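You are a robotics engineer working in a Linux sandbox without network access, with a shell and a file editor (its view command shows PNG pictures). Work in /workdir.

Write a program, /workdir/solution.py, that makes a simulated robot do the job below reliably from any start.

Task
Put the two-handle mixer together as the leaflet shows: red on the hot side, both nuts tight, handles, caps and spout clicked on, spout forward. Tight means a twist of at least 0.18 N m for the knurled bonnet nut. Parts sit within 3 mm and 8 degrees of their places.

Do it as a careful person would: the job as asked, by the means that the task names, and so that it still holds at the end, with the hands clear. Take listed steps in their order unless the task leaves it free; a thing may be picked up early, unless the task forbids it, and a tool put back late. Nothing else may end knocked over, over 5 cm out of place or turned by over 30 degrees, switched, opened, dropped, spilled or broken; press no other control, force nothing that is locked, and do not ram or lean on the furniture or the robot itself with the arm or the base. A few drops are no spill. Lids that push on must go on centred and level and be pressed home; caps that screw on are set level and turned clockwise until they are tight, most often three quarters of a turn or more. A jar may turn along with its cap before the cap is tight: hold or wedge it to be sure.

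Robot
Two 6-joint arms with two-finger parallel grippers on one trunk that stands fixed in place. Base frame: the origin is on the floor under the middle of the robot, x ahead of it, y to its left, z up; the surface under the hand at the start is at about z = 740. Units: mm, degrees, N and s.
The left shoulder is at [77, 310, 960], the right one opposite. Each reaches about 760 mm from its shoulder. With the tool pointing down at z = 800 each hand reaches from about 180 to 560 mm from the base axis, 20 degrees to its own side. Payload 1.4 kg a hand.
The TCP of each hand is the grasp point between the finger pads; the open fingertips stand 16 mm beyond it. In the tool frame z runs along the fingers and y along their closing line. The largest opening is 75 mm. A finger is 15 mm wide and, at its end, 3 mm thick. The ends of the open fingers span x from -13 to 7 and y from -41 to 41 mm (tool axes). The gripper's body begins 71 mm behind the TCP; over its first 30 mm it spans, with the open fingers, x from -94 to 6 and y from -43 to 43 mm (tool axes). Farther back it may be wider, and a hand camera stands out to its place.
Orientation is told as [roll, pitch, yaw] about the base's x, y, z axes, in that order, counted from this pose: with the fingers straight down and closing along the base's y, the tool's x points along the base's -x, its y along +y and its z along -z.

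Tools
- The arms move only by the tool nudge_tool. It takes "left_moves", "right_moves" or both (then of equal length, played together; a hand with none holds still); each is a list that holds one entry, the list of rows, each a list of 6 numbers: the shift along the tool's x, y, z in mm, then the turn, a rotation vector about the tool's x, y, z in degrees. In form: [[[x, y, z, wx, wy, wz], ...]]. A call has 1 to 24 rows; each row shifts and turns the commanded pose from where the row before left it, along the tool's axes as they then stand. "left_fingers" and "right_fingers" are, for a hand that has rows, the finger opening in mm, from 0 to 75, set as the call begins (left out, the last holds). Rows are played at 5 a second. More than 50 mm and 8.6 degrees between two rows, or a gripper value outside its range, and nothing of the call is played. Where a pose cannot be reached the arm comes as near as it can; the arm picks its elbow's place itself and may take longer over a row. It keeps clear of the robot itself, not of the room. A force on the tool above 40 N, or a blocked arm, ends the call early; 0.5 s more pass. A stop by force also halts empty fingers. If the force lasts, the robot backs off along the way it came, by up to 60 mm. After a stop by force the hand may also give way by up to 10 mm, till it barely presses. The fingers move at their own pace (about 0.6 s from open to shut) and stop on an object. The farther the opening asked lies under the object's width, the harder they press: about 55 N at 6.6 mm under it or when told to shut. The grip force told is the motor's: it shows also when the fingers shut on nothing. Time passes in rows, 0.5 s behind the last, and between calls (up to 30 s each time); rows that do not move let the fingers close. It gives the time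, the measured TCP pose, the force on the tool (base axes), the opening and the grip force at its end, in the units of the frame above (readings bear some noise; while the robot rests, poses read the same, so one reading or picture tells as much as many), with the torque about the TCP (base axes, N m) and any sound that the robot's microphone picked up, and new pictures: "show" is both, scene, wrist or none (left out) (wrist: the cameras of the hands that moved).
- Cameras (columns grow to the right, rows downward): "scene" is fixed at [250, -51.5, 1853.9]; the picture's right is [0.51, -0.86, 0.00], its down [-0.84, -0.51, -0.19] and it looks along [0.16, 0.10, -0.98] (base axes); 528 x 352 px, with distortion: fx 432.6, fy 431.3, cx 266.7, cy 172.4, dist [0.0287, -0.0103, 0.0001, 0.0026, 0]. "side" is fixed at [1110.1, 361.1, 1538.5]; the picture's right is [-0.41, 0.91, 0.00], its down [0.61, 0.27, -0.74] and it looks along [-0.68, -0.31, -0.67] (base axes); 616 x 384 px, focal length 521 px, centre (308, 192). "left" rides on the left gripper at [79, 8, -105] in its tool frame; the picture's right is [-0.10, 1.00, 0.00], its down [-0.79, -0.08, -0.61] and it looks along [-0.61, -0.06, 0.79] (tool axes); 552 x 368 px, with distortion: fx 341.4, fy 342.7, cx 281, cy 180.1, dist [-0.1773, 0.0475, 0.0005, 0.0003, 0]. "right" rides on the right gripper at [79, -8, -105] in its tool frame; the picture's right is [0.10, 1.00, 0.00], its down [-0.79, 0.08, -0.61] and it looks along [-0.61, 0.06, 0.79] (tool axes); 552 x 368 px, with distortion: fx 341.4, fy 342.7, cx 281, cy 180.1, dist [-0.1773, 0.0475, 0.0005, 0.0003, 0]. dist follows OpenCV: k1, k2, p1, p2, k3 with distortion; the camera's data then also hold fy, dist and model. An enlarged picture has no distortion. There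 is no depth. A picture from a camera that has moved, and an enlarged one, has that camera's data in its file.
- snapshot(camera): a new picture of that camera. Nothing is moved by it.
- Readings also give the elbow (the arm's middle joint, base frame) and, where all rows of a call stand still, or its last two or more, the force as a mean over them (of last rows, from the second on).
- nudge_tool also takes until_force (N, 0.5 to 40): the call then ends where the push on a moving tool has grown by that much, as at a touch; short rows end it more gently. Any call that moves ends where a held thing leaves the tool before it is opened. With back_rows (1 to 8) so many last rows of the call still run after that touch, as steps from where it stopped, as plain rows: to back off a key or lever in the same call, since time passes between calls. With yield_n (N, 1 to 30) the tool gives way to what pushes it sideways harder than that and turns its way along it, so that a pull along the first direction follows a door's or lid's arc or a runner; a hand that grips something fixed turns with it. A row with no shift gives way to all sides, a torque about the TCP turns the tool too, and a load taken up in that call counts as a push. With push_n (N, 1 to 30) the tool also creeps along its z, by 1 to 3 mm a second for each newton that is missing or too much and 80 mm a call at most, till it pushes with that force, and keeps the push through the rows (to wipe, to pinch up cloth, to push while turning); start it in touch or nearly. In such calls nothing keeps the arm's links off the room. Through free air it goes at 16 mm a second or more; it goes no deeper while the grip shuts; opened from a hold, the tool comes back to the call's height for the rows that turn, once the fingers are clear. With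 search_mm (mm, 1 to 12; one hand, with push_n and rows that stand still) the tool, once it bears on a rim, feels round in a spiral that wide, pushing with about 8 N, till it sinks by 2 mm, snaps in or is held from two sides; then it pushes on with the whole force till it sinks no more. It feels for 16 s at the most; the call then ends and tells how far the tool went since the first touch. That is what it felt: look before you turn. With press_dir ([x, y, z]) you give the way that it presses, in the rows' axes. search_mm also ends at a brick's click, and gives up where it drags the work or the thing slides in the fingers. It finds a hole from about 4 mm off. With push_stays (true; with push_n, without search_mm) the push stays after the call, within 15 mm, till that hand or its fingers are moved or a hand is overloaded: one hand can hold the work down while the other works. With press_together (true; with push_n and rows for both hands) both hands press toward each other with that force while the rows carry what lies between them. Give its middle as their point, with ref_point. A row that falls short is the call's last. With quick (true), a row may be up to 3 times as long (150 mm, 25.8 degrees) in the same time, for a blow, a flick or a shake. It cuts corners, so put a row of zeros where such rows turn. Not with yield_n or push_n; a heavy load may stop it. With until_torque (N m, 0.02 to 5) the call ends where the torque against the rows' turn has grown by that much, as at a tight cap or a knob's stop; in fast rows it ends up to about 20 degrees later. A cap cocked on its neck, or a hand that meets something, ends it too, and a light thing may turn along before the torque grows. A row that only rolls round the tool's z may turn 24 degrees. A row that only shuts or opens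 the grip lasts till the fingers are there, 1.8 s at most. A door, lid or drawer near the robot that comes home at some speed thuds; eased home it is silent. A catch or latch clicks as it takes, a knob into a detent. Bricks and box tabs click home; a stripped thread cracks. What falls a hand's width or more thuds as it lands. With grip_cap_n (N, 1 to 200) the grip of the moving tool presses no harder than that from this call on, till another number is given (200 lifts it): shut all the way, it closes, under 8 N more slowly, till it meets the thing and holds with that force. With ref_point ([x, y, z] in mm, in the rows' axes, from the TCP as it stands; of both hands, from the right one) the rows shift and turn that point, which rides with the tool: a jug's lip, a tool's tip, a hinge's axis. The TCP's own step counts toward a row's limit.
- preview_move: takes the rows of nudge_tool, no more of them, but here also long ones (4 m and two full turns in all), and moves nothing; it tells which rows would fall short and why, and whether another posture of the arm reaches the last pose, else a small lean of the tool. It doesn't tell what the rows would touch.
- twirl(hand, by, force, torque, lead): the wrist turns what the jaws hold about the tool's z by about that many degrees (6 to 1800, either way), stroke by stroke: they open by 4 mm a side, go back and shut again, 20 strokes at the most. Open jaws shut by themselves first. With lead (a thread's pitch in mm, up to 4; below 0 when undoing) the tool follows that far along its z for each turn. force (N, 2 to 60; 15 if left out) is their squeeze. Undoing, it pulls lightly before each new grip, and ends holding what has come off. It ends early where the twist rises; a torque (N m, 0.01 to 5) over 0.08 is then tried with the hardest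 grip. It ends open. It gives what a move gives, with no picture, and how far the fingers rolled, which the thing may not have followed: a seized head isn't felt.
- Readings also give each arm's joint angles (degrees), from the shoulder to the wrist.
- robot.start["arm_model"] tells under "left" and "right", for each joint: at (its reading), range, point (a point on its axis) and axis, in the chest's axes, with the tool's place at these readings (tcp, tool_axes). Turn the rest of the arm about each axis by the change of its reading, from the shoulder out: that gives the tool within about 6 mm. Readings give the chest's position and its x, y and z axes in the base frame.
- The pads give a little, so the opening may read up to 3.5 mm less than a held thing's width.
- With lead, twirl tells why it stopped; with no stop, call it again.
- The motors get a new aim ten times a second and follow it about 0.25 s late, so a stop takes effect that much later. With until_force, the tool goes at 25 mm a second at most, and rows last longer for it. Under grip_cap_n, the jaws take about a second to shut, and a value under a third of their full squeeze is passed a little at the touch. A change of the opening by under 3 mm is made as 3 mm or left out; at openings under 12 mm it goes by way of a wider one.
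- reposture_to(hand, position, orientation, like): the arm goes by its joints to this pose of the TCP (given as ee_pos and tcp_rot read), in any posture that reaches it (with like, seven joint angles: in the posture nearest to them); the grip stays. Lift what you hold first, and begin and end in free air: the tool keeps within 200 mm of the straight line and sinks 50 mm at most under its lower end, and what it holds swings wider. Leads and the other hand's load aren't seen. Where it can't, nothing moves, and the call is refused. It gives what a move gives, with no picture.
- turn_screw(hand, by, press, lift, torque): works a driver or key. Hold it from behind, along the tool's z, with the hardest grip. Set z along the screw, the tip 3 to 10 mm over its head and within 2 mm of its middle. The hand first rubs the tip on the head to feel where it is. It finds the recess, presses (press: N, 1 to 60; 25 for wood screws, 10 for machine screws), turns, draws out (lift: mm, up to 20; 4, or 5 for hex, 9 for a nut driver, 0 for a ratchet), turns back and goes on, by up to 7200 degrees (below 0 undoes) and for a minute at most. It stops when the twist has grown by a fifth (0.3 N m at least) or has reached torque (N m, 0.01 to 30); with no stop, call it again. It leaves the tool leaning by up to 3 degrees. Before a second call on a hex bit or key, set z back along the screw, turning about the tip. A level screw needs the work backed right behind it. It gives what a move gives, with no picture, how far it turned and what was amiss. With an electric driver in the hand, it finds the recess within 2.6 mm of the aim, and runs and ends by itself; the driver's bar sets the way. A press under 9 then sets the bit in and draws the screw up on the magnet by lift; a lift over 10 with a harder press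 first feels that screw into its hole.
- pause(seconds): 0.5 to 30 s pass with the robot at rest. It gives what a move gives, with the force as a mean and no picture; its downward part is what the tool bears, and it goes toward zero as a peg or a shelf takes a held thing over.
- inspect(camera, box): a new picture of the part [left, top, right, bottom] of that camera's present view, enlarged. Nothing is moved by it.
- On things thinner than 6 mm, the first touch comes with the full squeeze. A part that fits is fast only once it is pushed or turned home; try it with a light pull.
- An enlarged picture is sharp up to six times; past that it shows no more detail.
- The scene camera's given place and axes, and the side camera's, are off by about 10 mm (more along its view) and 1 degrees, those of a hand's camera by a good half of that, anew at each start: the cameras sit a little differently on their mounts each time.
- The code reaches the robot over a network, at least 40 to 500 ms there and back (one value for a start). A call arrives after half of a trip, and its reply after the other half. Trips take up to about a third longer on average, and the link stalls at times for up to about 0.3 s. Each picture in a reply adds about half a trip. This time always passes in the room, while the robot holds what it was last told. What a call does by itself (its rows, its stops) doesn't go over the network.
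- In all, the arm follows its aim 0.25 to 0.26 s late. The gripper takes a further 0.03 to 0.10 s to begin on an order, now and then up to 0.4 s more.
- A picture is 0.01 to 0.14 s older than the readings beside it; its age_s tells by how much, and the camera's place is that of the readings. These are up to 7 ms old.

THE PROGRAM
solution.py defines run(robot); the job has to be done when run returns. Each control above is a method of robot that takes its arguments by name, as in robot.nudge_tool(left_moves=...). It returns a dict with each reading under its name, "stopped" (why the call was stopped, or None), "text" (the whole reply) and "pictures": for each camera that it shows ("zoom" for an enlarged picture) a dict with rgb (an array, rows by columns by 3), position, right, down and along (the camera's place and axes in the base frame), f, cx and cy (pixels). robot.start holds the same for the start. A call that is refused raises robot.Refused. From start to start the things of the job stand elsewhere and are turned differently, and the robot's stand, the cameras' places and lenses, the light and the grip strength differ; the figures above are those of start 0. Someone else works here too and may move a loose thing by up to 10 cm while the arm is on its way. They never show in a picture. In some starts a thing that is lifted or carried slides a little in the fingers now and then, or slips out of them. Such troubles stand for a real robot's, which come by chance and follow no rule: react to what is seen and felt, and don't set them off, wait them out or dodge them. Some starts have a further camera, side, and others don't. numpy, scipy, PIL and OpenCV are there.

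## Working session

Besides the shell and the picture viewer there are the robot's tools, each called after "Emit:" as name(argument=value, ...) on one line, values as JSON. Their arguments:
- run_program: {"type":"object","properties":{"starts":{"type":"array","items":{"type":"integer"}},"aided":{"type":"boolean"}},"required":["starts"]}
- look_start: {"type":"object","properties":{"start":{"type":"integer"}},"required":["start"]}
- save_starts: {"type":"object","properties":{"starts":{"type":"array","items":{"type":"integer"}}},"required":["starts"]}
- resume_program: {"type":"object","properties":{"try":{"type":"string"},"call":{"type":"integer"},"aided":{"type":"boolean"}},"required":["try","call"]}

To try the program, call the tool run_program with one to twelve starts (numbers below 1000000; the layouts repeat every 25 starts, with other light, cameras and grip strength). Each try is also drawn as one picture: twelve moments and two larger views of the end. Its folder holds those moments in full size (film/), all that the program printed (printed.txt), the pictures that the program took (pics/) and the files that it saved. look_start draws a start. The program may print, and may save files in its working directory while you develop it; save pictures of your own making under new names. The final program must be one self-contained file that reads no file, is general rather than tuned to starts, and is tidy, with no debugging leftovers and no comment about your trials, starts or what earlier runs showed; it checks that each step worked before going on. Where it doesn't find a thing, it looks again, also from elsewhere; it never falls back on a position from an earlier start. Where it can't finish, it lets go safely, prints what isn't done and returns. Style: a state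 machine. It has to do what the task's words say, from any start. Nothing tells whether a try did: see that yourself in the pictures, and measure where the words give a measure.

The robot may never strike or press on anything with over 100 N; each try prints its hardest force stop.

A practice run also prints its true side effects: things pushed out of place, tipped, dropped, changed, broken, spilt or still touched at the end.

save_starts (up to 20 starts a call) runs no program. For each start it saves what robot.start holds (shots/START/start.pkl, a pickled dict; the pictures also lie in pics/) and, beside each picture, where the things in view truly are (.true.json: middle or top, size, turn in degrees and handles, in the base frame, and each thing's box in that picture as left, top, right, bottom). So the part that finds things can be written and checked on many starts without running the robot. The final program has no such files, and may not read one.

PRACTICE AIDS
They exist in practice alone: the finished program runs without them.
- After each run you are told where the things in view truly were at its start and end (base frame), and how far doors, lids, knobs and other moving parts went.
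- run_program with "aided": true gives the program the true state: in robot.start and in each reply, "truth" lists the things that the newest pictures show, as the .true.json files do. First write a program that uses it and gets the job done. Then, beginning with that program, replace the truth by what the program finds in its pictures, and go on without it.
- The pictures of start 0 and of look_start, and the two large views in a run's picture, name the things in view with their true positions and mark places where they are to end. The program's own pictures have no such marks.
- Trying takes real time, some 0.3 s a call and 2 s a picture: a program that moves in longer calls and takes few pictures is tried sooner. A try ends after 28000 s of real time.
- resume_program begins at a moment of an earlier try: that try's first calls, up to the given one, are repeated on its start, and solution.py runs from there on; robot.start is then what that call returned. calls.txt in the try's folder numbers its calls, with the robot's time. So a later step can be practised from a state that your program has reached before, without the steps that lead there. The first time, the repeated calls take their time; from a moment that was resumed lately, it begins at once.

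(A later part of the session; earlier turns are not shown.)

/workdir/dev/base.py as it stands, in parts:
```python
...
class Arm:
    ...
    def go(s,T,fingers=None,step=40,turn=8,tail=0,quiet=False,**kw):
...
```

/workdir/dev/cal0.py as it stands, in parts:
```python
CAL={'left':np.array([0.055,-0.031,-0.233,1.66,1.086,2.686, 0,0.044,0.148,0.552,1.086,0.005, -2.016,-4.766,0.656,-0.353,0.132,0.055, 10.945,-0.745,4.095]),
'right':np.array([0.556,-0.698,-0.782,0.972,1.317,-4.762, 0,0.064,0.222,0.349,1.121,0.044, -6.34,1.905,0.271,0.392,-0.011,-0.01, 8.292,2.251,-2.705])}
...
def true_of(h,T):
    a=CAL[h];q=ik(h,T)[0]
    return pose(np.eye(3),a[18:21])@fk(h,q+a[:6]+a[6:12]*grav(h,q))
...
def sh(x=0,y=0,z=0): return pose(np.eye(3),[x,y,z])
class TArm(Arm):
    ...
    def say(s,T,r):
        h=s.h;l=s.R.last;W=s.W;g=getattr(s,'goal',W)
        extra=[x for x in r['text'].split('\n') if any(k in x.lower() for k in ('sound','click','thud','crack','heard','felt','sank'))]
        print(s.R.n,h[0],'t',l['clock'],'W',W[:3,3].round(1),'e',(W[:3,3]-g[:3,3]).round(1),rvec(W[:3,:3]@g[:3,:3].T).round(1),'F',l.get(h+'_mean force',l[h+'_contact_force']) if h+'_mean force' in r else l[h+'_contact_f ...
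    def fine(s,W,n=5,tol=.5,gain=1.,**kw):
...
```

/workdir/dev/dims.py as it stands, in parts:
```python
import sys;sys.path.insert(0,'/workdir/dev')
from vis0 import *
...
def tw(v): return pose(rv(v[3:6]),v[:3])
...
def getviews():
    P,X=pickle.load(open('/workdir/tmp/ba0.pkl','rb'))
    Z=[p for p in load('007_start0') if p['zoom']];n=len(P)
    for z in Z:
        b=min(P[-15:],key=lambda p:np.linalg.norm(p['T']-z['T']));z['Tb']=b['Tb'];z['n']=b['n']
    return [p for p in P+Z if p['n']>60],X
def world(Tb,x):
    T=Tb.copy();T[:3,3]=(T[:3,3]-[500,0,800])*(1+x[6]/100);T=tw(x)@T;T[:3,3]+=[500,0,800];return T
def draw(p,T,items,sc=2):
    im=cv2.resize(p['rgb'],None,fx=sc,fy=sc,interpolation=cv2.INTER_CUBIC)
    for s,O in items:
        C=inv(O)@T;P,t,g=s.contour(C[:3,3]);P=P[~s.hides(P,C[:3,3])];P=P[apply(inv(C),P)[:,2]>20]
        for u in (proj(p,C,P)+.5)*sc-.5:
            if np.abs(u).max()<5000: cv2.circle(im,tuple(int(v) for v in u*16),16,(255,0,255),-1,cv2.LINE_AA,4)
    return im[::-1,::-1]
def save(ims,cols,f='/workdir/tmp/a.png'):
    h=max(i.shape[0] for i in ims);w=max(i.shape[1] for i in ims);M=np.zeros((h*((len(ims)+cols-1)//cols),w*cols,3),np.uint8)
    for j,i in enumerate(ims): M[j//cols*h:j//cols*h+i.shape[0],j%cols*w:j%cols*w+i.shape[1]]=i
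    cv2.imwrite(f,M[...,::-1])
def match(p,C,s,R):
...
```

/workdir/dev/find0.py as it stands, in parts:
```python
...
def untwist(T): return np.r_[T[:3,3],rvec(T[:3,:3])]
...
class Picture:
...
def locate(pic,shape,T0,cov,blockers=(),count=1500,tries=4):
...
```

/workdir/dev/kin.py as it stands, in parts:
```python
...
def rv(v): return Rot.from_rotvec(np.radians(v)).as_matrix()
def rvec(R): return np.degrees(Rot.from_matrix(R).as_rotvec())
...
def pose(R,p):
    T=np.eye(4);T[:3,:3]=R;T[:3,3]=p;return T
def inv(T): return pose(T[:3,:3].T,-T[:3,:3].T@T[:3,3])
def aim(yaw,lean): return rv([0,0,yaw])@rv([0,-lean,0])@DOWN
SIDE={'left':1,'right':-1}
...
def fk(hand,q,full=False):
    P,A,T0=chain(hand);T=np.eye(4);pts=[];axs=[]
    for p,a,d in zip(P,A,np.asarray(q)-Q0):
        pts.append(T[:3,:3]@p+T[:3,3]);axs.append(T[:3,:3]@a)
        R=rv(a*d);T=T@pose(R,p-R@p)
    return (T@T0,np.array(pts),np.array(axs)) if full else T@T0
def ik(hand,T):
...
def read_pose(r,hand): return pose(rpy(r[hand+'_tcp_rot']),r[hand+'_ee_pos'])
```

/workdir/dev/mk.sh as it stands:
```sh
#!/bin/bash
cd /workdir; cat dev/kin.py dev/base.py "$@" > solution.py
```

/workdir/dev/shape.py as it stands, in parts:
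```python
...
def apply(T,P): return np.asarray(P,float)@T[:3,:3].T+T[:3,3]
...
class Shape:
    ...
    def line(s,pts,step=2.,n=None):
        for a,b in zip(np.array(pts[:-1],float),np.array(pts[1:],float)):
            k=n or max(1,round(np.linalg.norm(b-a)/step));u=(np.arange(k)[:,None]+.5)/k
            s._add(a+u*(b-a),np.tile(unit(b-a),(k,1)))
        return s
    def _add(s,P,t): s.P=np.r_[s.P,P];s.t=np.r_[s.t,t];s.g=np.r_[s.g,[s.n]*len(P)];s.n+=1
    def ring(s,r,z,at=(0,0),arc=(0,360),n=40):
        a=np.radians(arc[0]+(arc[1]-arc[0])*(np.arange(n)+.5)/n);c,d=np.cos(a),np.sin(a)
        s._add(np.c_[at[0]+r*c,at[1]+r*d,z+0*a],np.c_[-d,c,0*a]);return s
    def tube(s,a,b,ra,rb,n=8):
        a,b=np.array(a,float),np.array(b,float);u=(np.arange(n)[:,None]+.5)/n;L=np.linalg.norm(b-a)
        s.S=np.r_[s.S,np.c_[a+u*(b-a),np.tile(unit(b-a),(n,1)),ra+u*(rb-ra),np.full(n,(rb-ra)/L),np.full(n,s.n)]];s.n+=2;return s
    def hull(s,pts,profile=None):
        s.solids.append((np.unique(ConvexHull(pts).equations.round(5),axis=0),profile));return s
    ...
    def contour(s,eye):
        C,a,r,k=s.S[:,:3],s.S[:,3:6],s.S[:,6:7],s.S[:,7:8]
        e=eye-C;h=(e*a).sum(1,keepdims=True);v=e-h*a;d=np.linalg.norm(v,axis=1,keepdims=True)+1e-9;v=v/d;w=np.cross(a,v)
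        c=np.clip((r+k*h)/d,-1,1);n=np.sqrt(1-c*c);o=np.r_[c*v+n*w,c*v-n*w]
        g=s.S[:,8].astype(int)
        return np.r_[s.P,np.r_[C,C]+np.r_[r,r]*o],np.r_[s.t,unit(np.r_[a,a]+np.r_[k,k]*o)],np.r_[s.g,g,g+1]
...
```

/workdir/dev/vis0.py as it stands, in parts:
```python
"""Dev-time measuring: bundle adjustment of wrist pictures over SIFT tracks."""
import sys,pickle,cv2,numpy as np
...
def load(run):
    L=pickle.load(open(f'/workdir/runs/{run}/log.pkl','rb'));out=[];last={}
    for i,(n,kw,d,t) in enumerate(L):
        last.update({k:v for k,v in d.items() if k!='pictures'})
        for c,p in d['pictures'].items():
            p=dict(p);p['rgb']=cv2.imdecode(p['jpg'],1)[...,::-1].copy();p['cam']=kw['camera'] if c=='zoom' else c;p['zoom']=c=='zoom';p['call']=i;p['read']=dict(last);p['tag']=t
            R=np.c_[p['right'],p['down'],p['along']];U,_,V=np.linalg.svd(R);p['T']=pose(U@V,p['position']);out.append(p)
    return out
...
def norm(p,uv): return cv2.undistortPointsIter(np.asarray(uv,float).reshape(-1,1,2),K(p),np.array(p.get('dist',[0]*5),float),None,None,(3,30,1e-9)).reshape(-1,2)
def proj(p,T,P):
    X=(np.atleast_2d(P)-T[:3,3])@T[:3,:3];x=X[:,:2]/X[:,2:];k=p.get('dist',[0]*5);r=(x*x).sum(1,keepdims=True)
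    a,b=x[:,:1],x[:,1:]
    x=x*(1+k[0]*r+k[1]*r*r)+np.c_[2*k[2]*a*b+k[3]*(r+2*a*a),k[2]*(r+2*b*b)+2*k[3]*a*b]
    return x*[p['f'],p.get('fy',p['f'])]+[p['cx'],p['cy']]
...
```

View /workdir/tmp/a.png

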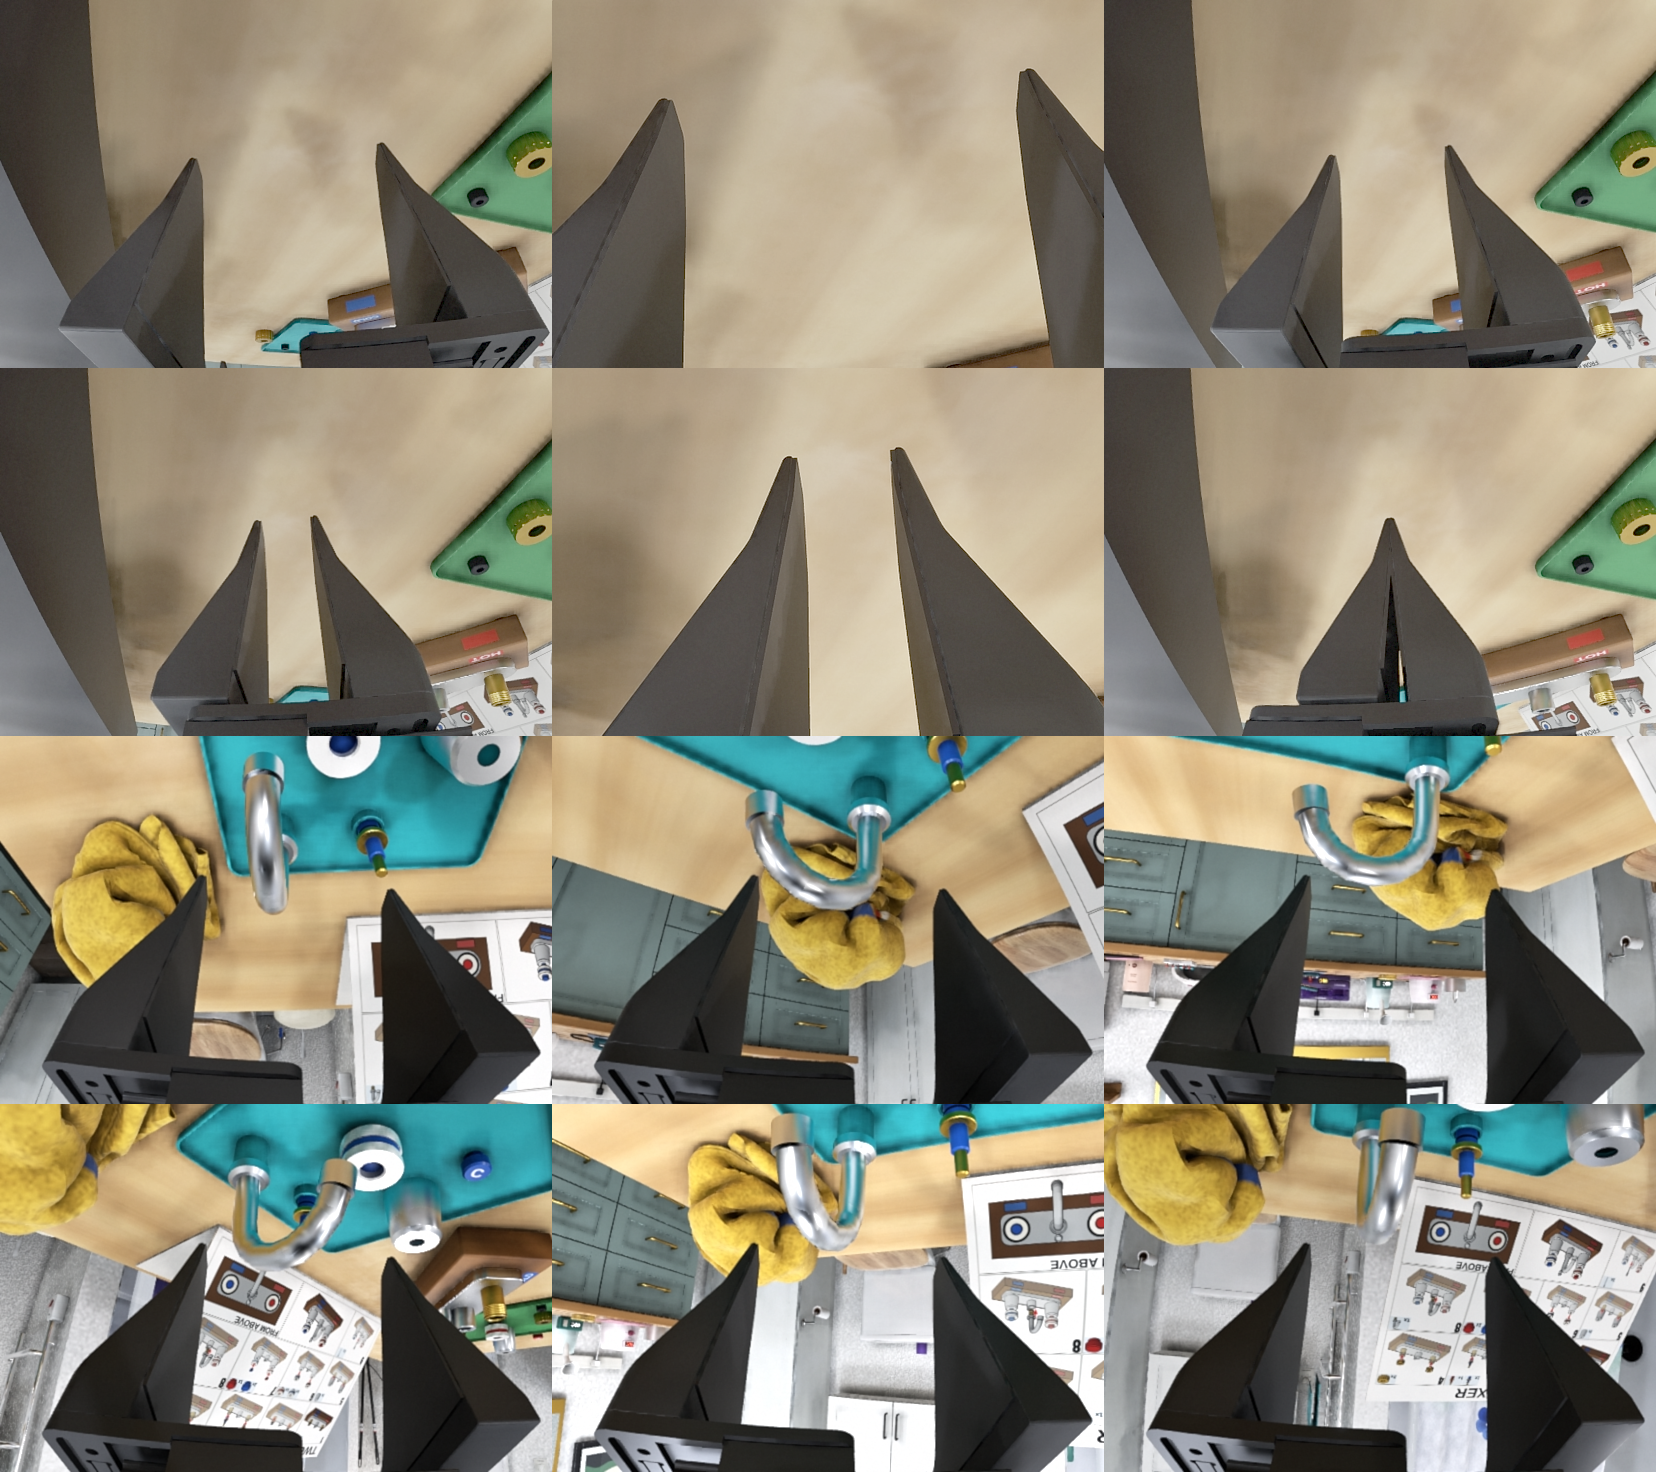

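```bash
cd /workdir; cat > dev/fingfit.py <<'EOF'
import sys;sys.path.insert(0,'/workdir/dev')
from dims import *
def fingers(d,gap):
    s=Shape()
    for k in (-1,1):
        y=lambda t:k*(gap/2+t)
        s.line([[6,y(d['t0']),15],[6,y(d['t1']),d['z1']]],n=10);s.line([[6,y(d['t1']),d['z1']],[6,y(d['t2']),d['z2']]],n=16)
        s.line([[6,y(0),d['zt']],[6,y(d['t0']-.6),d['zt']]],n=4)
        s.line([[5,y(0),d['zt']],[d['x0'],y(0),d['zt']]],n=8)
        s.line([[d['x0'],y(0),d['zt']],[d['x1'],y(d['u1']),-5]],n=10);s.line([[d['x1'],y(d['u1']),-5],[d['x2'],y(d['u2']),-40]],n=12)
    return s
d=dict(t0=2.5,t1=6,z1=-6,t2=22,z2=-44,zt=16,x0=-6,x1=-21,u1=0,x2=-46,u2=0)
V=[];cams={}
for st in (0,1,3):
    for p in load(f'012_start{st}'):
        if p['cam'] in SIDE and 4<p['call']<12:
            p['key']=(st,p['cam']);p['gap']=p['read'][p['cam']+'_finger_gap'];p['M']=inv(read_pose(p['read'],p['cam']))@p['T'];V.append(p);cams[p['key']]=np.zeros(6)
cov=np.diag([5,5,5,.6,.6,.6])**2
for p in V:
    if p['gap']>70 and not p['zoom']:
        Cf=p['M'];s=fingers(d,p['gap'])
        T,H,a=locate(Picture(p),s,inv(Cf),cov);cams[p['key']]=untwist(inv(Cf)@inv(T));print(p['key'],a,cams[p['key']])
keys=list(cams);free=[k for k in d if k!='zt']
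for R in (6,4,3,2,2):
    M=[(p,match(p,p['M']@tw(cams[p['key']]),fingers(d,p['gap']),R*(2 if p['zoom'] else 1))) for p in V]
    def res(v):
        e=dict(d);e.update(zip(free,v));out=[]
        for p,(i,u,n) in M:
            j=len(free)+6*keys.index(p['key']);C=p['M']@tw(v[j:j+6])
            out.append(((proj(p,C,fingers(e,p['gap']).P[i])-u)*n).sum(1))
        return np.r_[np.concatenate(out),(v[len(free):].reshape(-1,6)/[4,4,4,.4,.4,.4]).ravel()*.5,(v[:len(free)]-[d[k] for k in free])*.05]
    v=least_squares(res,np.r_[[d[k] for k in free],np.ravel([cams[k] for k in keys])],loss='soft_l1',f_scale=.5,max_nfev=8).x
    d.update(zip(free,v));cams=dict(zip(keys,v[len(free):].reshape(-1,6)));print(np.median(np.abs(res(v))),{k:round(float(x),2) for k,x in d.items()})
for k in keys: print(k,cams[k])
save([draw(p,p['M']@tw(cams[p['key']]),[(fingers(d,p['gap']),np.eye(4))],1.4) for p in V[:4]+V[6:8]],2)
out=[]
for st in range(25):
    s=pickle.load(open(f'/workdir/shots/{st}/start.pkl','rb'))
    for h in SIDE:
        p=s['pictures'][h];U,_,W=np.linalg.svd(np.c_[p['right'],p['down'],p['along']]);Cf=inv(read_pose(s,h))@pose(U@W,p['position'])
        T,H,a=locate(Picture(p),fingers(d,s[h+'_finger_gap']),inv(Cf),cov);out.append(np.r_[untwist(inv(T)@inv(Cf)),inv(T)[:3,3]-Cf[:3,3],a,Cf[:3,3],p['f']])
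out=np.array(out);print(out[:8]);print(np.median(out,0),out.mean(0),out.std(0),sep='\n');print(np.sort(out[:,9]))
EOF
rm -f tmp/a.png; time python3 dev/fingfit.py
```

```text
(0, 'right') 0.6351705009408086 [-7.28 -2.43  2.1  -0.11  0.09  0.52]
(0, 'left') 0.5891595189628179 [-2.78 -4.67 -0.15 -0.42  0.04 -0.05]
(1, 'right') 0.6425505374447635 [ 2.74 -3.68  3.24 -0.1  -0.06 -0.3 ]
(1, 'left') 0.6334762108498263 [-2.19 -0.02 -0.63 -0.31  0.19  0.34]
(3, 'right') 0.5676876420581168 [ 3.22 -0.77 -3.42 -0.52 -0.01 -0.36]
(3, 'left') 0.6586159228313783 [-5.14 -3.53 12.47 -0.37 -0.04  0.26]
0.2648702255104499 {'t0': 3.04, 't1': 7.35, 'z1': -10.17, 't2': 21.66, 'z2': -45.1, 'zt': 16.0, 'x0': -5.62, 'x1': -23.55, 'u1': 0.25, 'x2': -57.48, 'u2': 2.72}
0.23539186545075774 {'t0': 3.01, 't1': 7.58, 'z1': -11.14, 't2': 22.17, 'z2': -46.3, 'zt': 16.0, 'x0': -5.67, 'x1': -23.81, 'u1': 0.31, 'x2': -56.54, 'u2': 2.88}
0.2394201011195893 {'t0': 3.0, 't1': 7.62, 'z1': -11.24, 't2': 22.18, 'z2': -46.21, 'zt': 16.0, 'x0': -5.67, 'x1': -23.77, 'u1': 0.31, 'x2': -56.36, 'u2': 2.85}
0.23996453922884173 {'t0': 3.0, 't1': 7.62, 'z1': -11.23, 't2': 22.2, 'z2': -46.28, 'zt': 16.0, 'x0': -5.67, 'x1': -23.79, 'u1': 0.31, 'x2': -56.46, 'u2': 2.86}
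0.24072476352913122 {'t0': 3.0, 't1': 7.61, 'z1': -11.24, 't2': 22.26, 'z2': -46.46, 'zt': 16.0, 'x0': -5.67, 'x1': -23.79, 'u1': 0.31, 'x2': -56.48, 'u2': 2.86}
(0, 'right') [-6.22 -0.05  1.92  0.95 -0.37  0.69]
(0, 'left') [-3.03 -3.49  0.02 -0.04  0.13 -0.09]
(1, 'right') [ 2.35 -1.71  3.08  0.66  0.02 -0.39]
(1, 'left') [-2.4   1.42 -0.7   0.19  0.3   0.34]
(3, 'right') [ 2.83  0.16 -3.25 -0.3   0.04 -0.45]
(3, 'left') [-5.51 -2.65 12.7   0.    0.08  0.13]
[[   2.56   -1.59    2.28   -0.11    0.06   -0.13    2.47   -1.96    2.19    0.69   79.03    7.38 -104.37  341.4 ]
 [  -1.14   -7.33    3.25   -0.27    0.8     0.53   -2.55   -7.11    2.18    0.73   79.59   -7.09 -105.1   341.4 ]
 [  -0.03   -1.97   -1.29   -0.42    0.01   -0.02   -0.05   -2.76   -1.36    0.71   79.34    8.14 -104.36  341.4 ]
 [   0.83    3.1     4.62    0.23    0.38   -0.19    0.1     3.26    4.05    0.72   79.48   -8.46 -105.34  341.4 ]
 [   0.79   -2.05   -5.99   -0.17   -0.21    0.23    1.14   -2.04   -5.71    0.7    79.9     8.32 -104.11  341.4 ]
 [   0.98    4.6    -7.47    0.1    -0.04   -0.16    1.03    4.57   -7.43    0.7    78.89   -8.44 -105.13  341.4 ]
 [  -5.39   -5.17   11.9    -0.17    0.06    0.07   -5.5    -5.39   11.8     0.72   78.92    7.05 -104.39  341.4 ]
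 [   0.42    2.2    -2.95    0.16   -0.32   -0.27    0.97    2.12   -2.53    0.73   79.07   -6.73 -105.27  341.4 ]]
[   0.19   -0.05    0.24   -0.1     0.09   -0.02    0.02   -0.02    0.05    0.71   79.12    0.16 -104.87  341.4 ]
[   0.29    0.14    0.14   -0.05    0.13   -0.02    0.05    0.02   -0.05    0.7    79.21    0.02 -104.75  341.4 ]
[5.   4.02 5.77 0.26 0.25 0.28 4.97 3.97 5.77 0.06 0.58 7.74 0.55 0.  ]
[0.35 0.63 0.65 0.66 0.66 0.67 0.67 0.67 0.67 0.67 0.67 0.67 0.68 0.69 0.69 0.7  0.7  0.7  0.7  0.7  0.7  0.7  0.7  0.71 0.71 0.71 0.71 0.71 0.71 0.71 0.72 0.72 0.72
 0.72 0.72 0.72 0.72 0.73 0.73 0.73 0.73 0.74 0.74 0.74 0.74 0.74 0.75 0.75 0.76 0.77]
real	0m31.315s
user	0m33.156s
sys	0m0.612s
```

View /workdir/tmp/a.png

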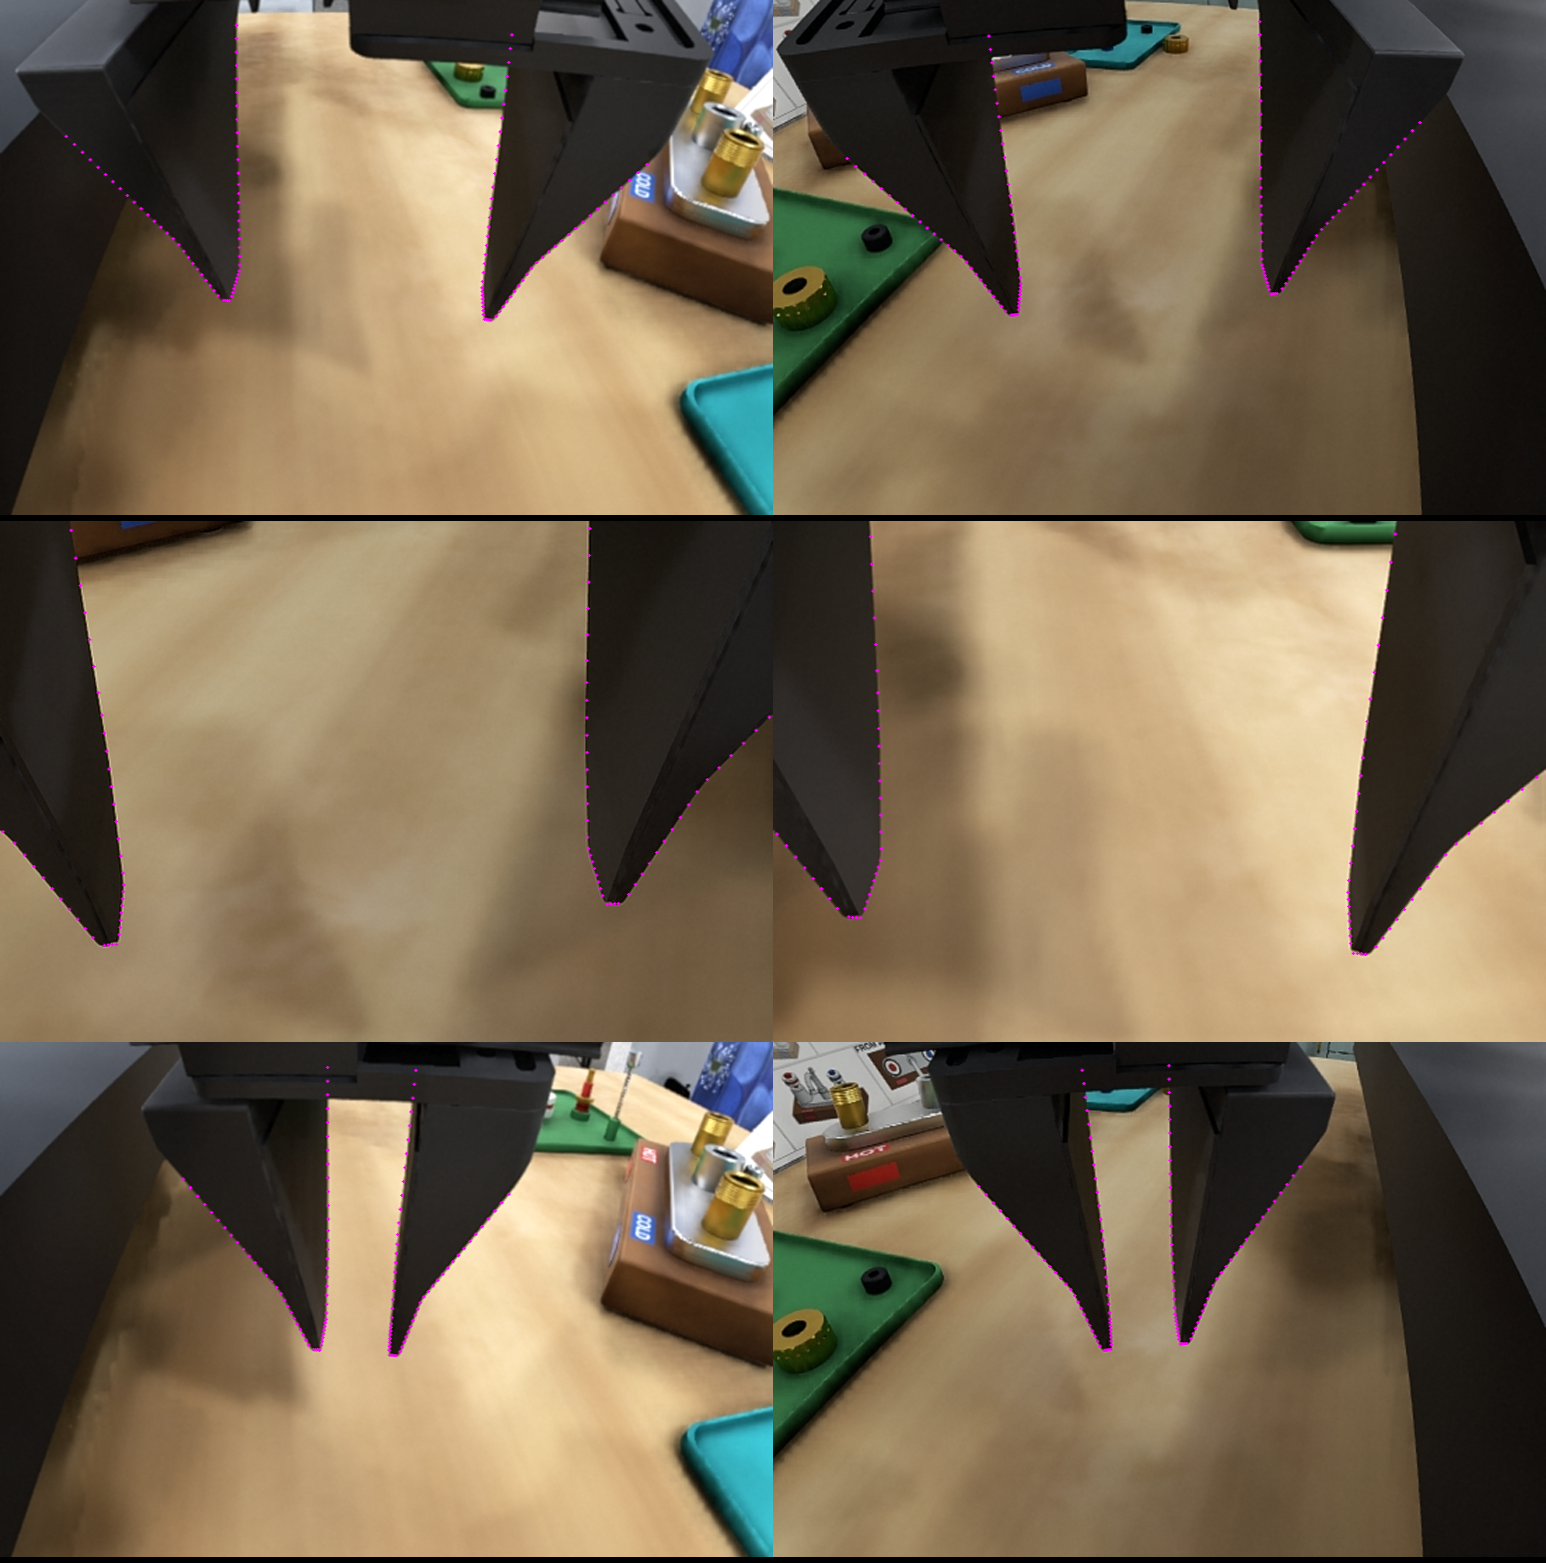

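```bash
cd /workdir; cat > dev/e9.py <<'EOF'
def main(R):
    B=TArm(R,'right');rng=np.random.default_rng(0)
    def rows_q(qs):
        rows=[];P=B.cmd
        for q in qs:
            Q=fk('right',q);E=inv(P)@Q;rows.append([float(x) for x in (*E[:3,3],*rvec(E[:3,:3]))]);P=Q
        B.cmd=P;return R.nudge_tool(right_moves=[rows])
    for lean,yaw in ((0,40),(33,40)):
      for mode in ('plain','slow','corr','joint','anneal'):
        out=[]
        for i in range(4):
            G=pose(aim(yaw,lean),np.array([310,-80,860])+rng.uniform(-20,20,3))
            B.go(sh(*rng.uniform(-20,20,2),50)@G,quiet=True)
            es=[]
            def err(G): es.append(B.T[:3,3]-G[:3,3])
            if mode=='plain':
                B.go(G,step=10,quiet=True);err(G)
                for k in range(4): B.go(sh(*(G[:3,3]-B.T[:3,3]))@B.cmd,step=.7,quiet=True);err(G)
            if mode=='slow':
                B.go(sh(z=15)@G,quiet=True);B.go(G,step=1,quiet=True);err(G)
            if mode=='corr':
                B.go(sh(z=20)@G,quiet=True);B.go(sh(z=12)@G,step=2,quiet=True)
                for k in (12,9,6,3):
                    H=sh(z=k)@G;err(H);B.go(sh(*(.7*(H[:3,3]-B.T[:3,3])-[0,0,3]))@B.cmd,step=1,quiet=True)
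                err(G)
            if mode=='joint':
                B.go(G,step=10,quiet=True);err(G);qg=ik('right',G)[0]
                for k in range(4):
                    qc=ik('right',B.cmd)[0];e=qg-ik('right',B.T)[0];rows_q([qc+.6*e*u for u in (.33,.67,1)]);err(G)
            if mode=='anneal':
                B.go(G,step=10,quiet=True);err(G);qg=ik('right',G)[0]
                a=np.array([.5,.7,-.9,.5,.6,.6])
                rows_q([qg+a*u for u in (1,1,-.8,-.8,.6,.6,-.45,-.45,.3,.3,-.2,-.2,.1,.1,0)]);err(G)
                rows_q([qg+a*u for u in (.1,-.1)*5+(0,)]);err(G)
            print(lean,mode,*[e.round(1) for e in es])
EOF
dev/mk.sh dev/cal0.py dev/e9.py
```

```text
(no output)
```

Emit:
run_program(starts=[0])

```text
start 0: the program ran to its end; ended at 334 s after 208 calls; force stops 0; side effects: none; picture: runs/013_start0/film.png
truly, at the start (base frame, mm): faucet body middle [537.0, -52.0, 783.0], turned -128.0 degrees; rubber seat middle [442.0, 146.0, 749.0], turned -10.0 degrees; hot cartridge middle [600.0, 230.0, 775.0], turned -90.0 degrees; cover bell middle [525.0, 290.0, 768.0], turned -90.0 degrees; rubber seat middle [445.0, -380.0, 749.0], turned -90.0 degrees; cold cartridge middle [600.0, -315.0, 775.0], turned -90.0 degrees; cover bell middle [525.0, -260.0, 768.0], turned -90.0 degrees; drain lift rod middle [600.0, 160.0, 794.0], turned -90.0 degrees; knurled bonnet nut middle [441.0, 205.0, 752.0], turned 18.0 degrees; red banded handle middle [529.0, 220.0, 759.0], turned 28.0 degrees; hot index cap middle [459.0, 366.0, 748.0], turned 37.0 degrees; knurled bonnet nut middle [383.0, -313.0, 748.0], turned 151.0 degrees; blue banded handle middle [525.0, -340.0, 759.0], turned -90.0 degrees; cold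 index cap middle [465.0, -280.0, 752.0], turned 140.0 degrees; faucet spout middle [564.0, -385.0, 801.0], turned -90.0 degrees; faucet fittings tray middle [525.0, -320.0, 754.0], turned -90.0 degrees
truly, at the end (base frame, mm): faucet body middle [537.0, -52.0, 783.0], turned -128.0 degrees; rubber seat middle [442.0, 146.0, 749.0], turned -10.0 degrees; hot cartridge middle [600.0, 230.0, 775.0], turned -90.0 degrees; cover bell middle [525.0, 290.0, 768.0], turned -90.0 degrees; rubber seat middle [445.0, -380.0, 749.0], turned -90.0 degrees; cold cartridge middle [600.0, -315.0, 775.0], turned -90.0 degrees; cover bell middle [525.0, -260.0, 768.0], turned -90.0 degrees; drain lift rod middle [600.0, 160.0, 794.0], turned -90.0 degrees; knurled bonnet nut middle [441.0, 205.0, 752.0], turned 18.0 degrees; red banded handle middle [529.0, 220.0, 759.0], turned 28.0 degrees; hot index cap middle [459.0, 366.0, 748.0], turned 37.0 degrees; knurled bonnet nut middle [383.0, -313.0, 748.0], turned 151.0 degrees; blue banded handle middle [525.0, -340.0, 759.0], turned -90.0 degrees; cold index cap middle [465.0, -280.0, 752.0], turned 140.0 degrees; faucet spout middle [564.0, -385.0, 801.0], turned -90.0 degrees; faucet fittings tray middle [525.0, -320.0, 754.0], turned -90.0 degrees
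[-0.9 -0.7 -1.8] [-0.8 -1.  -1.7]
0 plain [-0.7  1.6  4.3] [-0.1  0.1 -1.5] [ 0.1 -0.3 -1.4] [-0.  -0.4 -1.3] [-0.5 -0.7 -0.7]
0 slow [-0.3  1.2  3.1]
0 slow [-0.5  1.1  2.9]
0 slow [-0.5  0.8  3.3]
0 slow [-1.1  0.4  2.6]
0 corr [-2.2  1.7  3.1] [-0.1 -0.2  0.4] [ 1.4 -0.1  0.6] [1.2 0.3 0. ] [-0.7 -0.3 -0.9]
0 corr [1.5 0.5 4.1] [-1.7 -0.2  0.4] [-0.6  0.   0.9] [ 0.4  0.4 -1.3] [-0.5 -0.4 -0.3]
0 corr [-2.2  1.9  2.8] [0.9 0.2 1.2] [ 1.  -0.4  0.4] [1.1 0.6 0.1] [-1.  -0.2 -0.9]
0 corr [0.3 2.1 2.7] [-0.7  0.2 -0.5] [-0.9 -0.4  0.6] [-0.3 -0.4  0.3] [0.4 0.7 1.3]
0 joint [1.2 1.9 4.1] [0.9 1.5 2.1] [-0.6 -0.1 -0.7] [-0.6 -0.5 -1.1] [-0.5  0.1 -1.1]
0 joint [0.7 0.9 3.7] [1.1 0.7 1.8] [ 0.2 -0.3 -1.7] [-0.3  0.5 -1.5] [-0.6  0.4 -1.3]
0 joint [1.5 3.2 5.7] [0.  0.5 0.2] [-0.2 -0.4 -0.4] [ 0.2 -1.2 -0.9] [-0.2 -0.1 -0.7]
0 joint [0.7 0.3 0.3] [0.6 0.1 0.2] [-0.3  0.7 -1.3] [-0.5  0.6 -0.8] [ 0.1 -0.  -0.6]
0 anneal [1.2 2.  3.8] [0.8 1.7 0.9] [0.8 1.9 0.9]
0 anneal [0.3 2.9 3.3] [0.4 2.  1. ] [0.5 1.7 1.1]
0 anneal [-0.2  1.2 -0.4] [1.2 2.3 1.1] [1.  2.1 0.9]
0 anneal [0.9 1.6 0.6] [0.8 1.1 1.5] [0.8 1.4 1.7]
33 plain [2.  1.4 4.7] [-1.1  0.3 -1. ] [-0.8 -0.1 -1.1] [-0.3  0.1 -1. ] [-0.2  0.  -1. ]
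33 plain [0.3 1.3 5.2] [ 0.8  0.6 -1.5] [ 0.3  0.6 -1.3] [ 0.1 -0.5 -1.5] [-0.9 -1.  -1.1]
33 plain [0.6 2.1 3.1] [1.1 0.5 1.9] [ 0.3 -0.8  0.2] [-0.1 -0.8 -0.9] [-0.5 -0.3 -0.8]
33 plain [0.5 1.6 4.6] [1.  1.2 0.2] [-0.1 -0.5 -1. ] [-0.3 -0.4 -1.2] [-0.  -0.9 -1.2]
33 slow [1.9 2.5 5.6]
33 slow [2.3 3.6 5.1]
33 slow [1.6 1.8 5. ]
33 slow [1.6 1.9 7.6]
33 corr [1.  3.8 6. ] [ 1.7 -0.3  2.7] [0.9 0.2 0.4] [-0.3 -0.5 -0. ] [-0.5 -0.3  0.7]
33 corr [2.2 1.7 6.6] [0.3 0.5 1.8] [0.7 0.9 1.1] [-1.2  1.3 -0.1] [-0.1 -0.4 -0.7]
33 corr [2.7 1.7 6.8] [0.3 1.1 1.1] [-0.1  0.5  0.8] [0.3 0.6 1. ] [-1.2  0.1 -0.3]
33 corr [1.9 3.3 5.9] [-0.   0.4  1.7] [0.3 0.4 0. ] [-0.8 -0.8  0.3] [-0.3  0.4  0.8]
33 joint [1.2 2.3 6.2] [1.  0.9 1.9] [-1.2 -0.4 -1. ] [-0.1 -0.5 -1.3] [-0.2  0.8 -1. ]
33 joint [0.4 2.  6.8] [-0.2  0.9  2.4] [-0.8 -0.4 -0.8] [-0.8  0.6 -1.3] [ 0.9  0.2 -0.5]
33 joint [1.  4.2 5.9] [0.3 0.5 1.1] [-0.2 -0.5  0.4] [-0.4 -0.3  0.4] [-0.2 -0.1 -0. ]
33 joint [0.2 1.3 3. ] [0.  1.3 1.4] [0.  1.3 1.3] [-1.1  0.3 -0. ] [-1.1 -0.2 -0.5]
33 anneal [1.  3.1 5.3] [0.4 2.  2.9] [-0.2  2.7  2.8]
33 anneal [-1.1  2.7  6. ] [-0.9  2.9  2.9] [-0.4  2.2  3.1]
33 anneal [0.2 2.1 6.7] [0.  2.8 4.1] [-0.2  3.2  4.1]
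33 anneal [-0.3  3.5  5.8] [-0.1  2.7  3.5] [-0.2  2.9  3.6]
```

```bash
cd /workdir; cat runs/013_start0/printed.txt
```

```text
0 plain [-0.9  1.   2. ] [-0.9 -0.4  0.7] [ 0.3  0.1 -1. ] [ 0.3  0.1 -0.9] [ 0.3  0.1 -0.8]
0 plain [-1.3  0.2 -1. ] [-0.4  0.6  0.3] [0.1 0.8 0.2] [-0.8  0.2 -0.8] [ 0.2 -1.  -0.6]
0 plain [0.2 0.8 3. ] [-0.   0.7  0.4] [0.7 0.2 0.2] [-0.9 -0.7 -1.8] [-0.8 -1.  -1.7]
0 plain [-0.7  1.6  4.3] [-0.1  0.1 -1.5] [ 0.1 -0.3 -1.4] [-0.  -0.4 -1.3] [-0.5 -0.7 -0.7]
0 slow [-0.3  1.2  3.1]
0 slow [-0.5  1.1  2.9]
0 slow [-0.5  0.8  3.3]
0 slow [-1.1  0.4  2.6]
0 corr [-2.2  1.7  3.1] [-0.1 -0.2  0.4] [ 1.4 -0.1  0.6] [1.2 0.3 0. ] [-0.7 -0.3 -0.9]
0 corr [1.5 0.5 4.1] [-1.7 -0.2  0.4] [-0.6  0.   0.9] [ 0.4  0.4 -1.3] [-0.5 -0.4 -0.3]
0 corr [-2.2  1.9  2.8] [0.9 0.2 1.2] [ 1.  -0.4  0.4] [1.1 0.6 0.1] [-1.  -0.2 -0.9]
0 corr [0.3 2.1 2.7] [-0.7  0.2 -0.5] [-0.9 -0.4  0.6] [-0.3 -0.4  0.3] [0.4 0.7 1.3]
0 joint [1.2 1.9 4.1] [0.9 1.5 2.1] [-0.6 -0.1 -0.7] [-0.6 -0.5 -1.1] [-0.5  0.1 -1.1]
0 joint [0.7 0.9 3.7] [1.1 0.7 1.8] [ 0.2 -0.3 -1.7] [-0.3  0.5 -1.5] [-0.6  0.4 -1.3]
0 joint [1.5 3.2 5.7] [0.  0.5 0.2] [-0.2 -0.4 -0.4] [ 0.2 -1.2 -0.9] [-0.2 -0.1 -0.7]
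0 joint [0.7 0.3 0.3] [0.6 0.1 0.2] [-0.3  0.7 -1.3] [-0.5  0.6 -0.8] [ 0.1 -0.  -0.6]
0 anneal [1.2 2.  3.8] [0.8 1.7 0.9] [0.8 1.9 0.9]
0 anneal [0.3 2.9 3.3] [0.4 2.  1. ] [0.5 1.7 1.1]
0 anneal [-0.2  1.2 -0.4] [1.2 2.3 1.1] [1.  2.1 0.9]
0 anneal [0.9 1.6 0.6] [0.8 1.1 1.5] [0.8 1.4 1.7]
33 plain [2.  1.4 4.7] [-1.1  0.3 -1. ] [-0.8 -0.1 -1.1] [-0.3  0.1 -1. ] [-0.2  0.  -1. ]
33 plain [0.3 1.3 5.2] [ 0.8  0.6 -1.5] [ 0.3  0.6 -1.3] [ 0.1 -0.5 -1.5] [-0.9 -1.  -1.1]
33 plain [0.6 2.1 3.1] [1.1 0.5 1.9] [ 0.3 -0.8  0.2] [-0.1 -0.8 -0.9] [-0.5 -0.3 -0.8]
33 plain [0.5 1.6 4.6] [1.  1.2 0.2] [-0.1 -0.5 -1. ] [-0.3 -0.4 -1.2] [-0.  -0.9 -1.2]
33 slow [1.9 2.5 5.6]
33 slow [2.3 3.6 5.1]
33 slow [1.6 1.8 5. ]
33 slow [1.6 1.9 7.6]
33 corr [1.  3.8 6. ] [ 1.7 -0.3  2.7] [0.9 0.2 0.4] [-0.3 -0.5 -0. ] [-0.5 -0.3  0.7]
33 corr [2.2 1.7 6.6] [0.3 0.5 1.8] [0.7 0.9 1.1] [-1.2  1.3 -0.1] [-0.1 -0.4 -0.7]
33 corr [2.7 1.7 6.8] [0.3 1.1 1.1] [-0.1  0.5  0.8] [0.3 0.6 1. ] [-1.2  0.1 -0.3]
33 corr [1.9 3.3 5.9] [-0.   0.4  1.7] [0.3 0.4 0. ] [-0.8 -0.8  0.3] [-0.3  0.4  0.8]
33 joint [1.2 2.3 6.2] [1.  0.9 1.9] [-1.2 -0.4 -1. ] [-0.1 -0.5 -1.3] [-0.2  0.8 -1. ]
33 joint [0.4 2.  6.8] [-0.2  0.9  2.4] [-0.8 -0.4 -0.8] [-0.8  0.6 -1.3] [ 0.9  0.2 -0.5]
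33 joint [1.  4.2 5.9] [0.3 0.5 1.1] [-0.2 -0.5  0.4] [-0.4 -0.3  0.4] [-0.2 -0.1 -0. ]
33 joint [0.2 1.3 3. ] [0.  1.3 1.4] [0.  1.3 1.3] [-1.1  0.3 -0. ] [-1.1 -0.2 -0.5]
33 anneal [1.  3.1 5.3] [0.4 2.  2.9] [-0.2  2.7  2.8]
33 anneal [-1.1  2.7  6. ] [-0.9  2.9  2.9] [-0.4  2.2  3.1]
33 anneal [0.2 2.1 6.7] [0.  2.8 4.1] [-0.2  3.2  4.1]
33 anneal [-0.3  3.5  5.8] [-0.1  2.7  3.5] [-0.2  2.9  3.6]
```

```bash
cd /workdir; cat > dev/spoutfit.py <<'EOF'
import sys;sys.path.insert(0,'/workdir/dev')
from dims import *
exec(open('/workdir/dev/cal0.py').read().split('class TArm')[0])
def spout(d):
    s=Shape();r=d['r'];Ra=d['Ra'];za=d['za']
    s.tube([0,0,d['c1']+2],[0,0,za],r,r,10);s.tube([0,0,d['c0']],[0,0,d['c1']],d['rc'],d['rc'],3)
    s.ring(d['rc'],d['c0']);s.ring(d['rc'],d['c1'])
    s.hull(np.array([[d['rc']*np.cos(a),d['rc']*np.sin(a),z] for a in np.radians(np.arange(0,360,30)) for z in (d['c0'],d['c1'])]))
    s.hull(np.array([[r*np.cos(a),r*np.sin(a),z] for a in np.radians(np.arange(0,360,30)) for z in (0,za)]))
    A=np.radians(np.linspace(0,d['end'],13));C=np.c_[0*A,-Ra+Ra*np.cos(A),za+Ra*np.sin(A)]
    for a,b in zip(C[:-1],C[1:]): s.tube(a,b,r,r,2)
    t=np.array([0,-np.sin(A[-1]),np.cos(A[-1])]);a,b=C[-1]+t*d['n0'],C[-1]+t*d['n1'];s.tube(a,b,d['rn'],d['rn'],6)
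    w=np.cross(t,[1,0,0]);B=np.radians(np.arange(0,360,12))[:,None];ring=np.cos(B)*[1,0,0]+np.sin(B)*w;tan=-np.sin(B)*[1,0,0]+np.cos(B)*w
    s._add(a+d['rn']*ring,tan);s._add(b+d['rn']*ring,tan);s.hull(np.r_[a+d['rn']*ring[::3],b+d['rn']*ring[::3]])
    for k in range(0,12,2):
        s.hull(np.concatenate([C[j]+r*.95*(np.cos(B[::3])*[1,0,0]+np.sin(B[::3])*[0,np.cos(A[j]),np.sin(A[j])]) for j in (k,k+2)]))
    return s
d=dict(r=8.7,Ra=37,za=70,c0=22,c1=27,rc=15,end=180,n0=-1,n1=12,rn=9.7)
O=pose(rv([0,0,-90])@rv([2,0,0]),[600,-385,743.7])
V=[p for p in load('012_start0') if p['call']>=15]
for p in V:
    Tr=read_pose(p['read'],'right');p['C']=true_of('right',Tr)@inv(Tr)@p['T']@tw(CAL['right'][12:18]);p['e']=np.zeros(6)
W,X=getviews();gx=np.load('/workdir/tmp/gauge.npy')
for p in W:
    p['C']=world(p['Tb'],gx);u=proj(p,p['C'],[[600,-385,770],[526,-385,800]]);p['e']=np.zeros(6)
    if p['cam']=='right' and (u>10).all() and (u<[540,355]).all() and apply(inv(p['C']),[[570,-385,800]])[0,2]>50 and np.linalg.norm(p['C'][:3,3]-[570,-385,800])<330: V.append(p)
print(len(V))
free=list(d);o=np.zeros(6)
for R in (8,6,4,3,2):
    s=spout(d);M=[(p,match(p,inv(O@tw(o))@p['C']@tw(p['e']),s,R*(2 if p['zoom'] else 1))) for p in V];M=[m for m in M if m[1]]
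    def res(v):
        e=dict(d);e.update(zip(free,v));s=spout(e);out=[];n0=len(free)
        for j,(p,(i,u,n)) in enumerate(M):
            C=inv(O@tw(v[n0:n0+6]))@p['C']@tw(np.r_[v[n0+6+3*j:n0+9+3*j],0,0,0])
            out.append(((proj(p,C,s.contour(C[:3,3])[0][i])-u)*n).sum(1)/(2 if p['zoom'] else 1))
        return np.r_[np.concatenate(out),v[n0+6:]*1.5,v[n0:n0+6]*[.5,.5,20,1,1,1],(v[:n0]-[d[k] for k in free])*.1]
    v=least_squares(res,np.r_[[d[k] for k in free],o,np.ravel([p['e'][:3] for p,_ in M])],loss='soft_l1',f_scale=.5,max_nfev=5).x
    d.update(zip(free,v));o=v[len(free):len(free)+6]
    for j,(p,_) in enumerate(M): p['e'][:3]=v[len(free)+6+3*j:len(free)+9+3*j]
    print(np.median(np.abs(res(v))),o,{k:round(float(x),2) for k,x in d.items()})
ims=[]
for p in V[:12]:
    C=p['C']@tw(p['e']);u=proj(p,C,[[565,-385,805]])[0];im=draw(p,C,[(spout(d),O@tw(o))],2.5)[::-1,::-1];x,y=np.clip(u*2.5-[260,230],0,[1380-520,920-460]).astype(int);ims.append(im[y:y+460,x:x+520][::-1,::-1])
save(ims,3)
EOF
rm -f tmp/a.png; time python3 dev/spoutfit.py; python3 - <<'EOF'
import pickle
print({tuple(round(v) for v in pickle.load(open(f'/workdir/shots/{s}/start.pkl','rb'))['chest position']) for s in range(25)})
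EOF
```

```text
10
1.2322843954240272 [ 0.29  1.58  0.26  0.26 -0.18 -0.03] {'r': 8.48, 'Ra': 36.98, 'za': 67.62, 'c0': 22.06, 'c1': 29.03, 'rc': 14.53, 'end': 180.43, 'n0': -0.07, 'n1': 11.25, 'rn': 9.72}
0.820581029364684 [ 0.8   2.59  0.34  0.36 -0.41 -0.16] {'r': 8.36, 'Ra': 37.17, 'za': 66.33, 'c0': 22.89, 'c1': 30.42, 'rc': 14.81, 'end': 180.97, 'n0': 0.71, 'n1': 11.02, 'rn': 10.2}
0.6007943468902679 [ 0.75  1.97 -0.43 -0.17 -0.41 -0.08] {'r': 8.36, 'Ra': 37.01, 'za': 66.91, 'c0': 22.75, 'c1': 29.73, 'rc': 15.07, 'end': 181.17, 'n0': 0.84, 'n1': 11.31, 'rn': 10.25}
0.48748208006271226 [ 0.63  1.25  1.15 -0.75 -0.39 -0.05] {'r': 8.36, 'Ra': 36.92, 'za': 65.52, 'c0': 22.46, 'c1': 29.99, 'rc': 14.96, 'end': 181.83, 'n0': 1.29, 'n1': 12.24, 'rn': 10.29}
0.430891824002093 [ 0.82  1.53 -1.04 -1.01 -0.49 -0.02] {'r': 8.38, 'Ra': 37.1, 'za': 66.8, 'c0': 23.6, 'c1': 30.27, 'rc': 15.21, 'end': 181.57, 'n0': 1.52, 'n1': 12.54, 'rn': 10.29}
{(0, 0, 960)}
real	0m6.480s
user	0m7.142s
sys	0m0.254s
```

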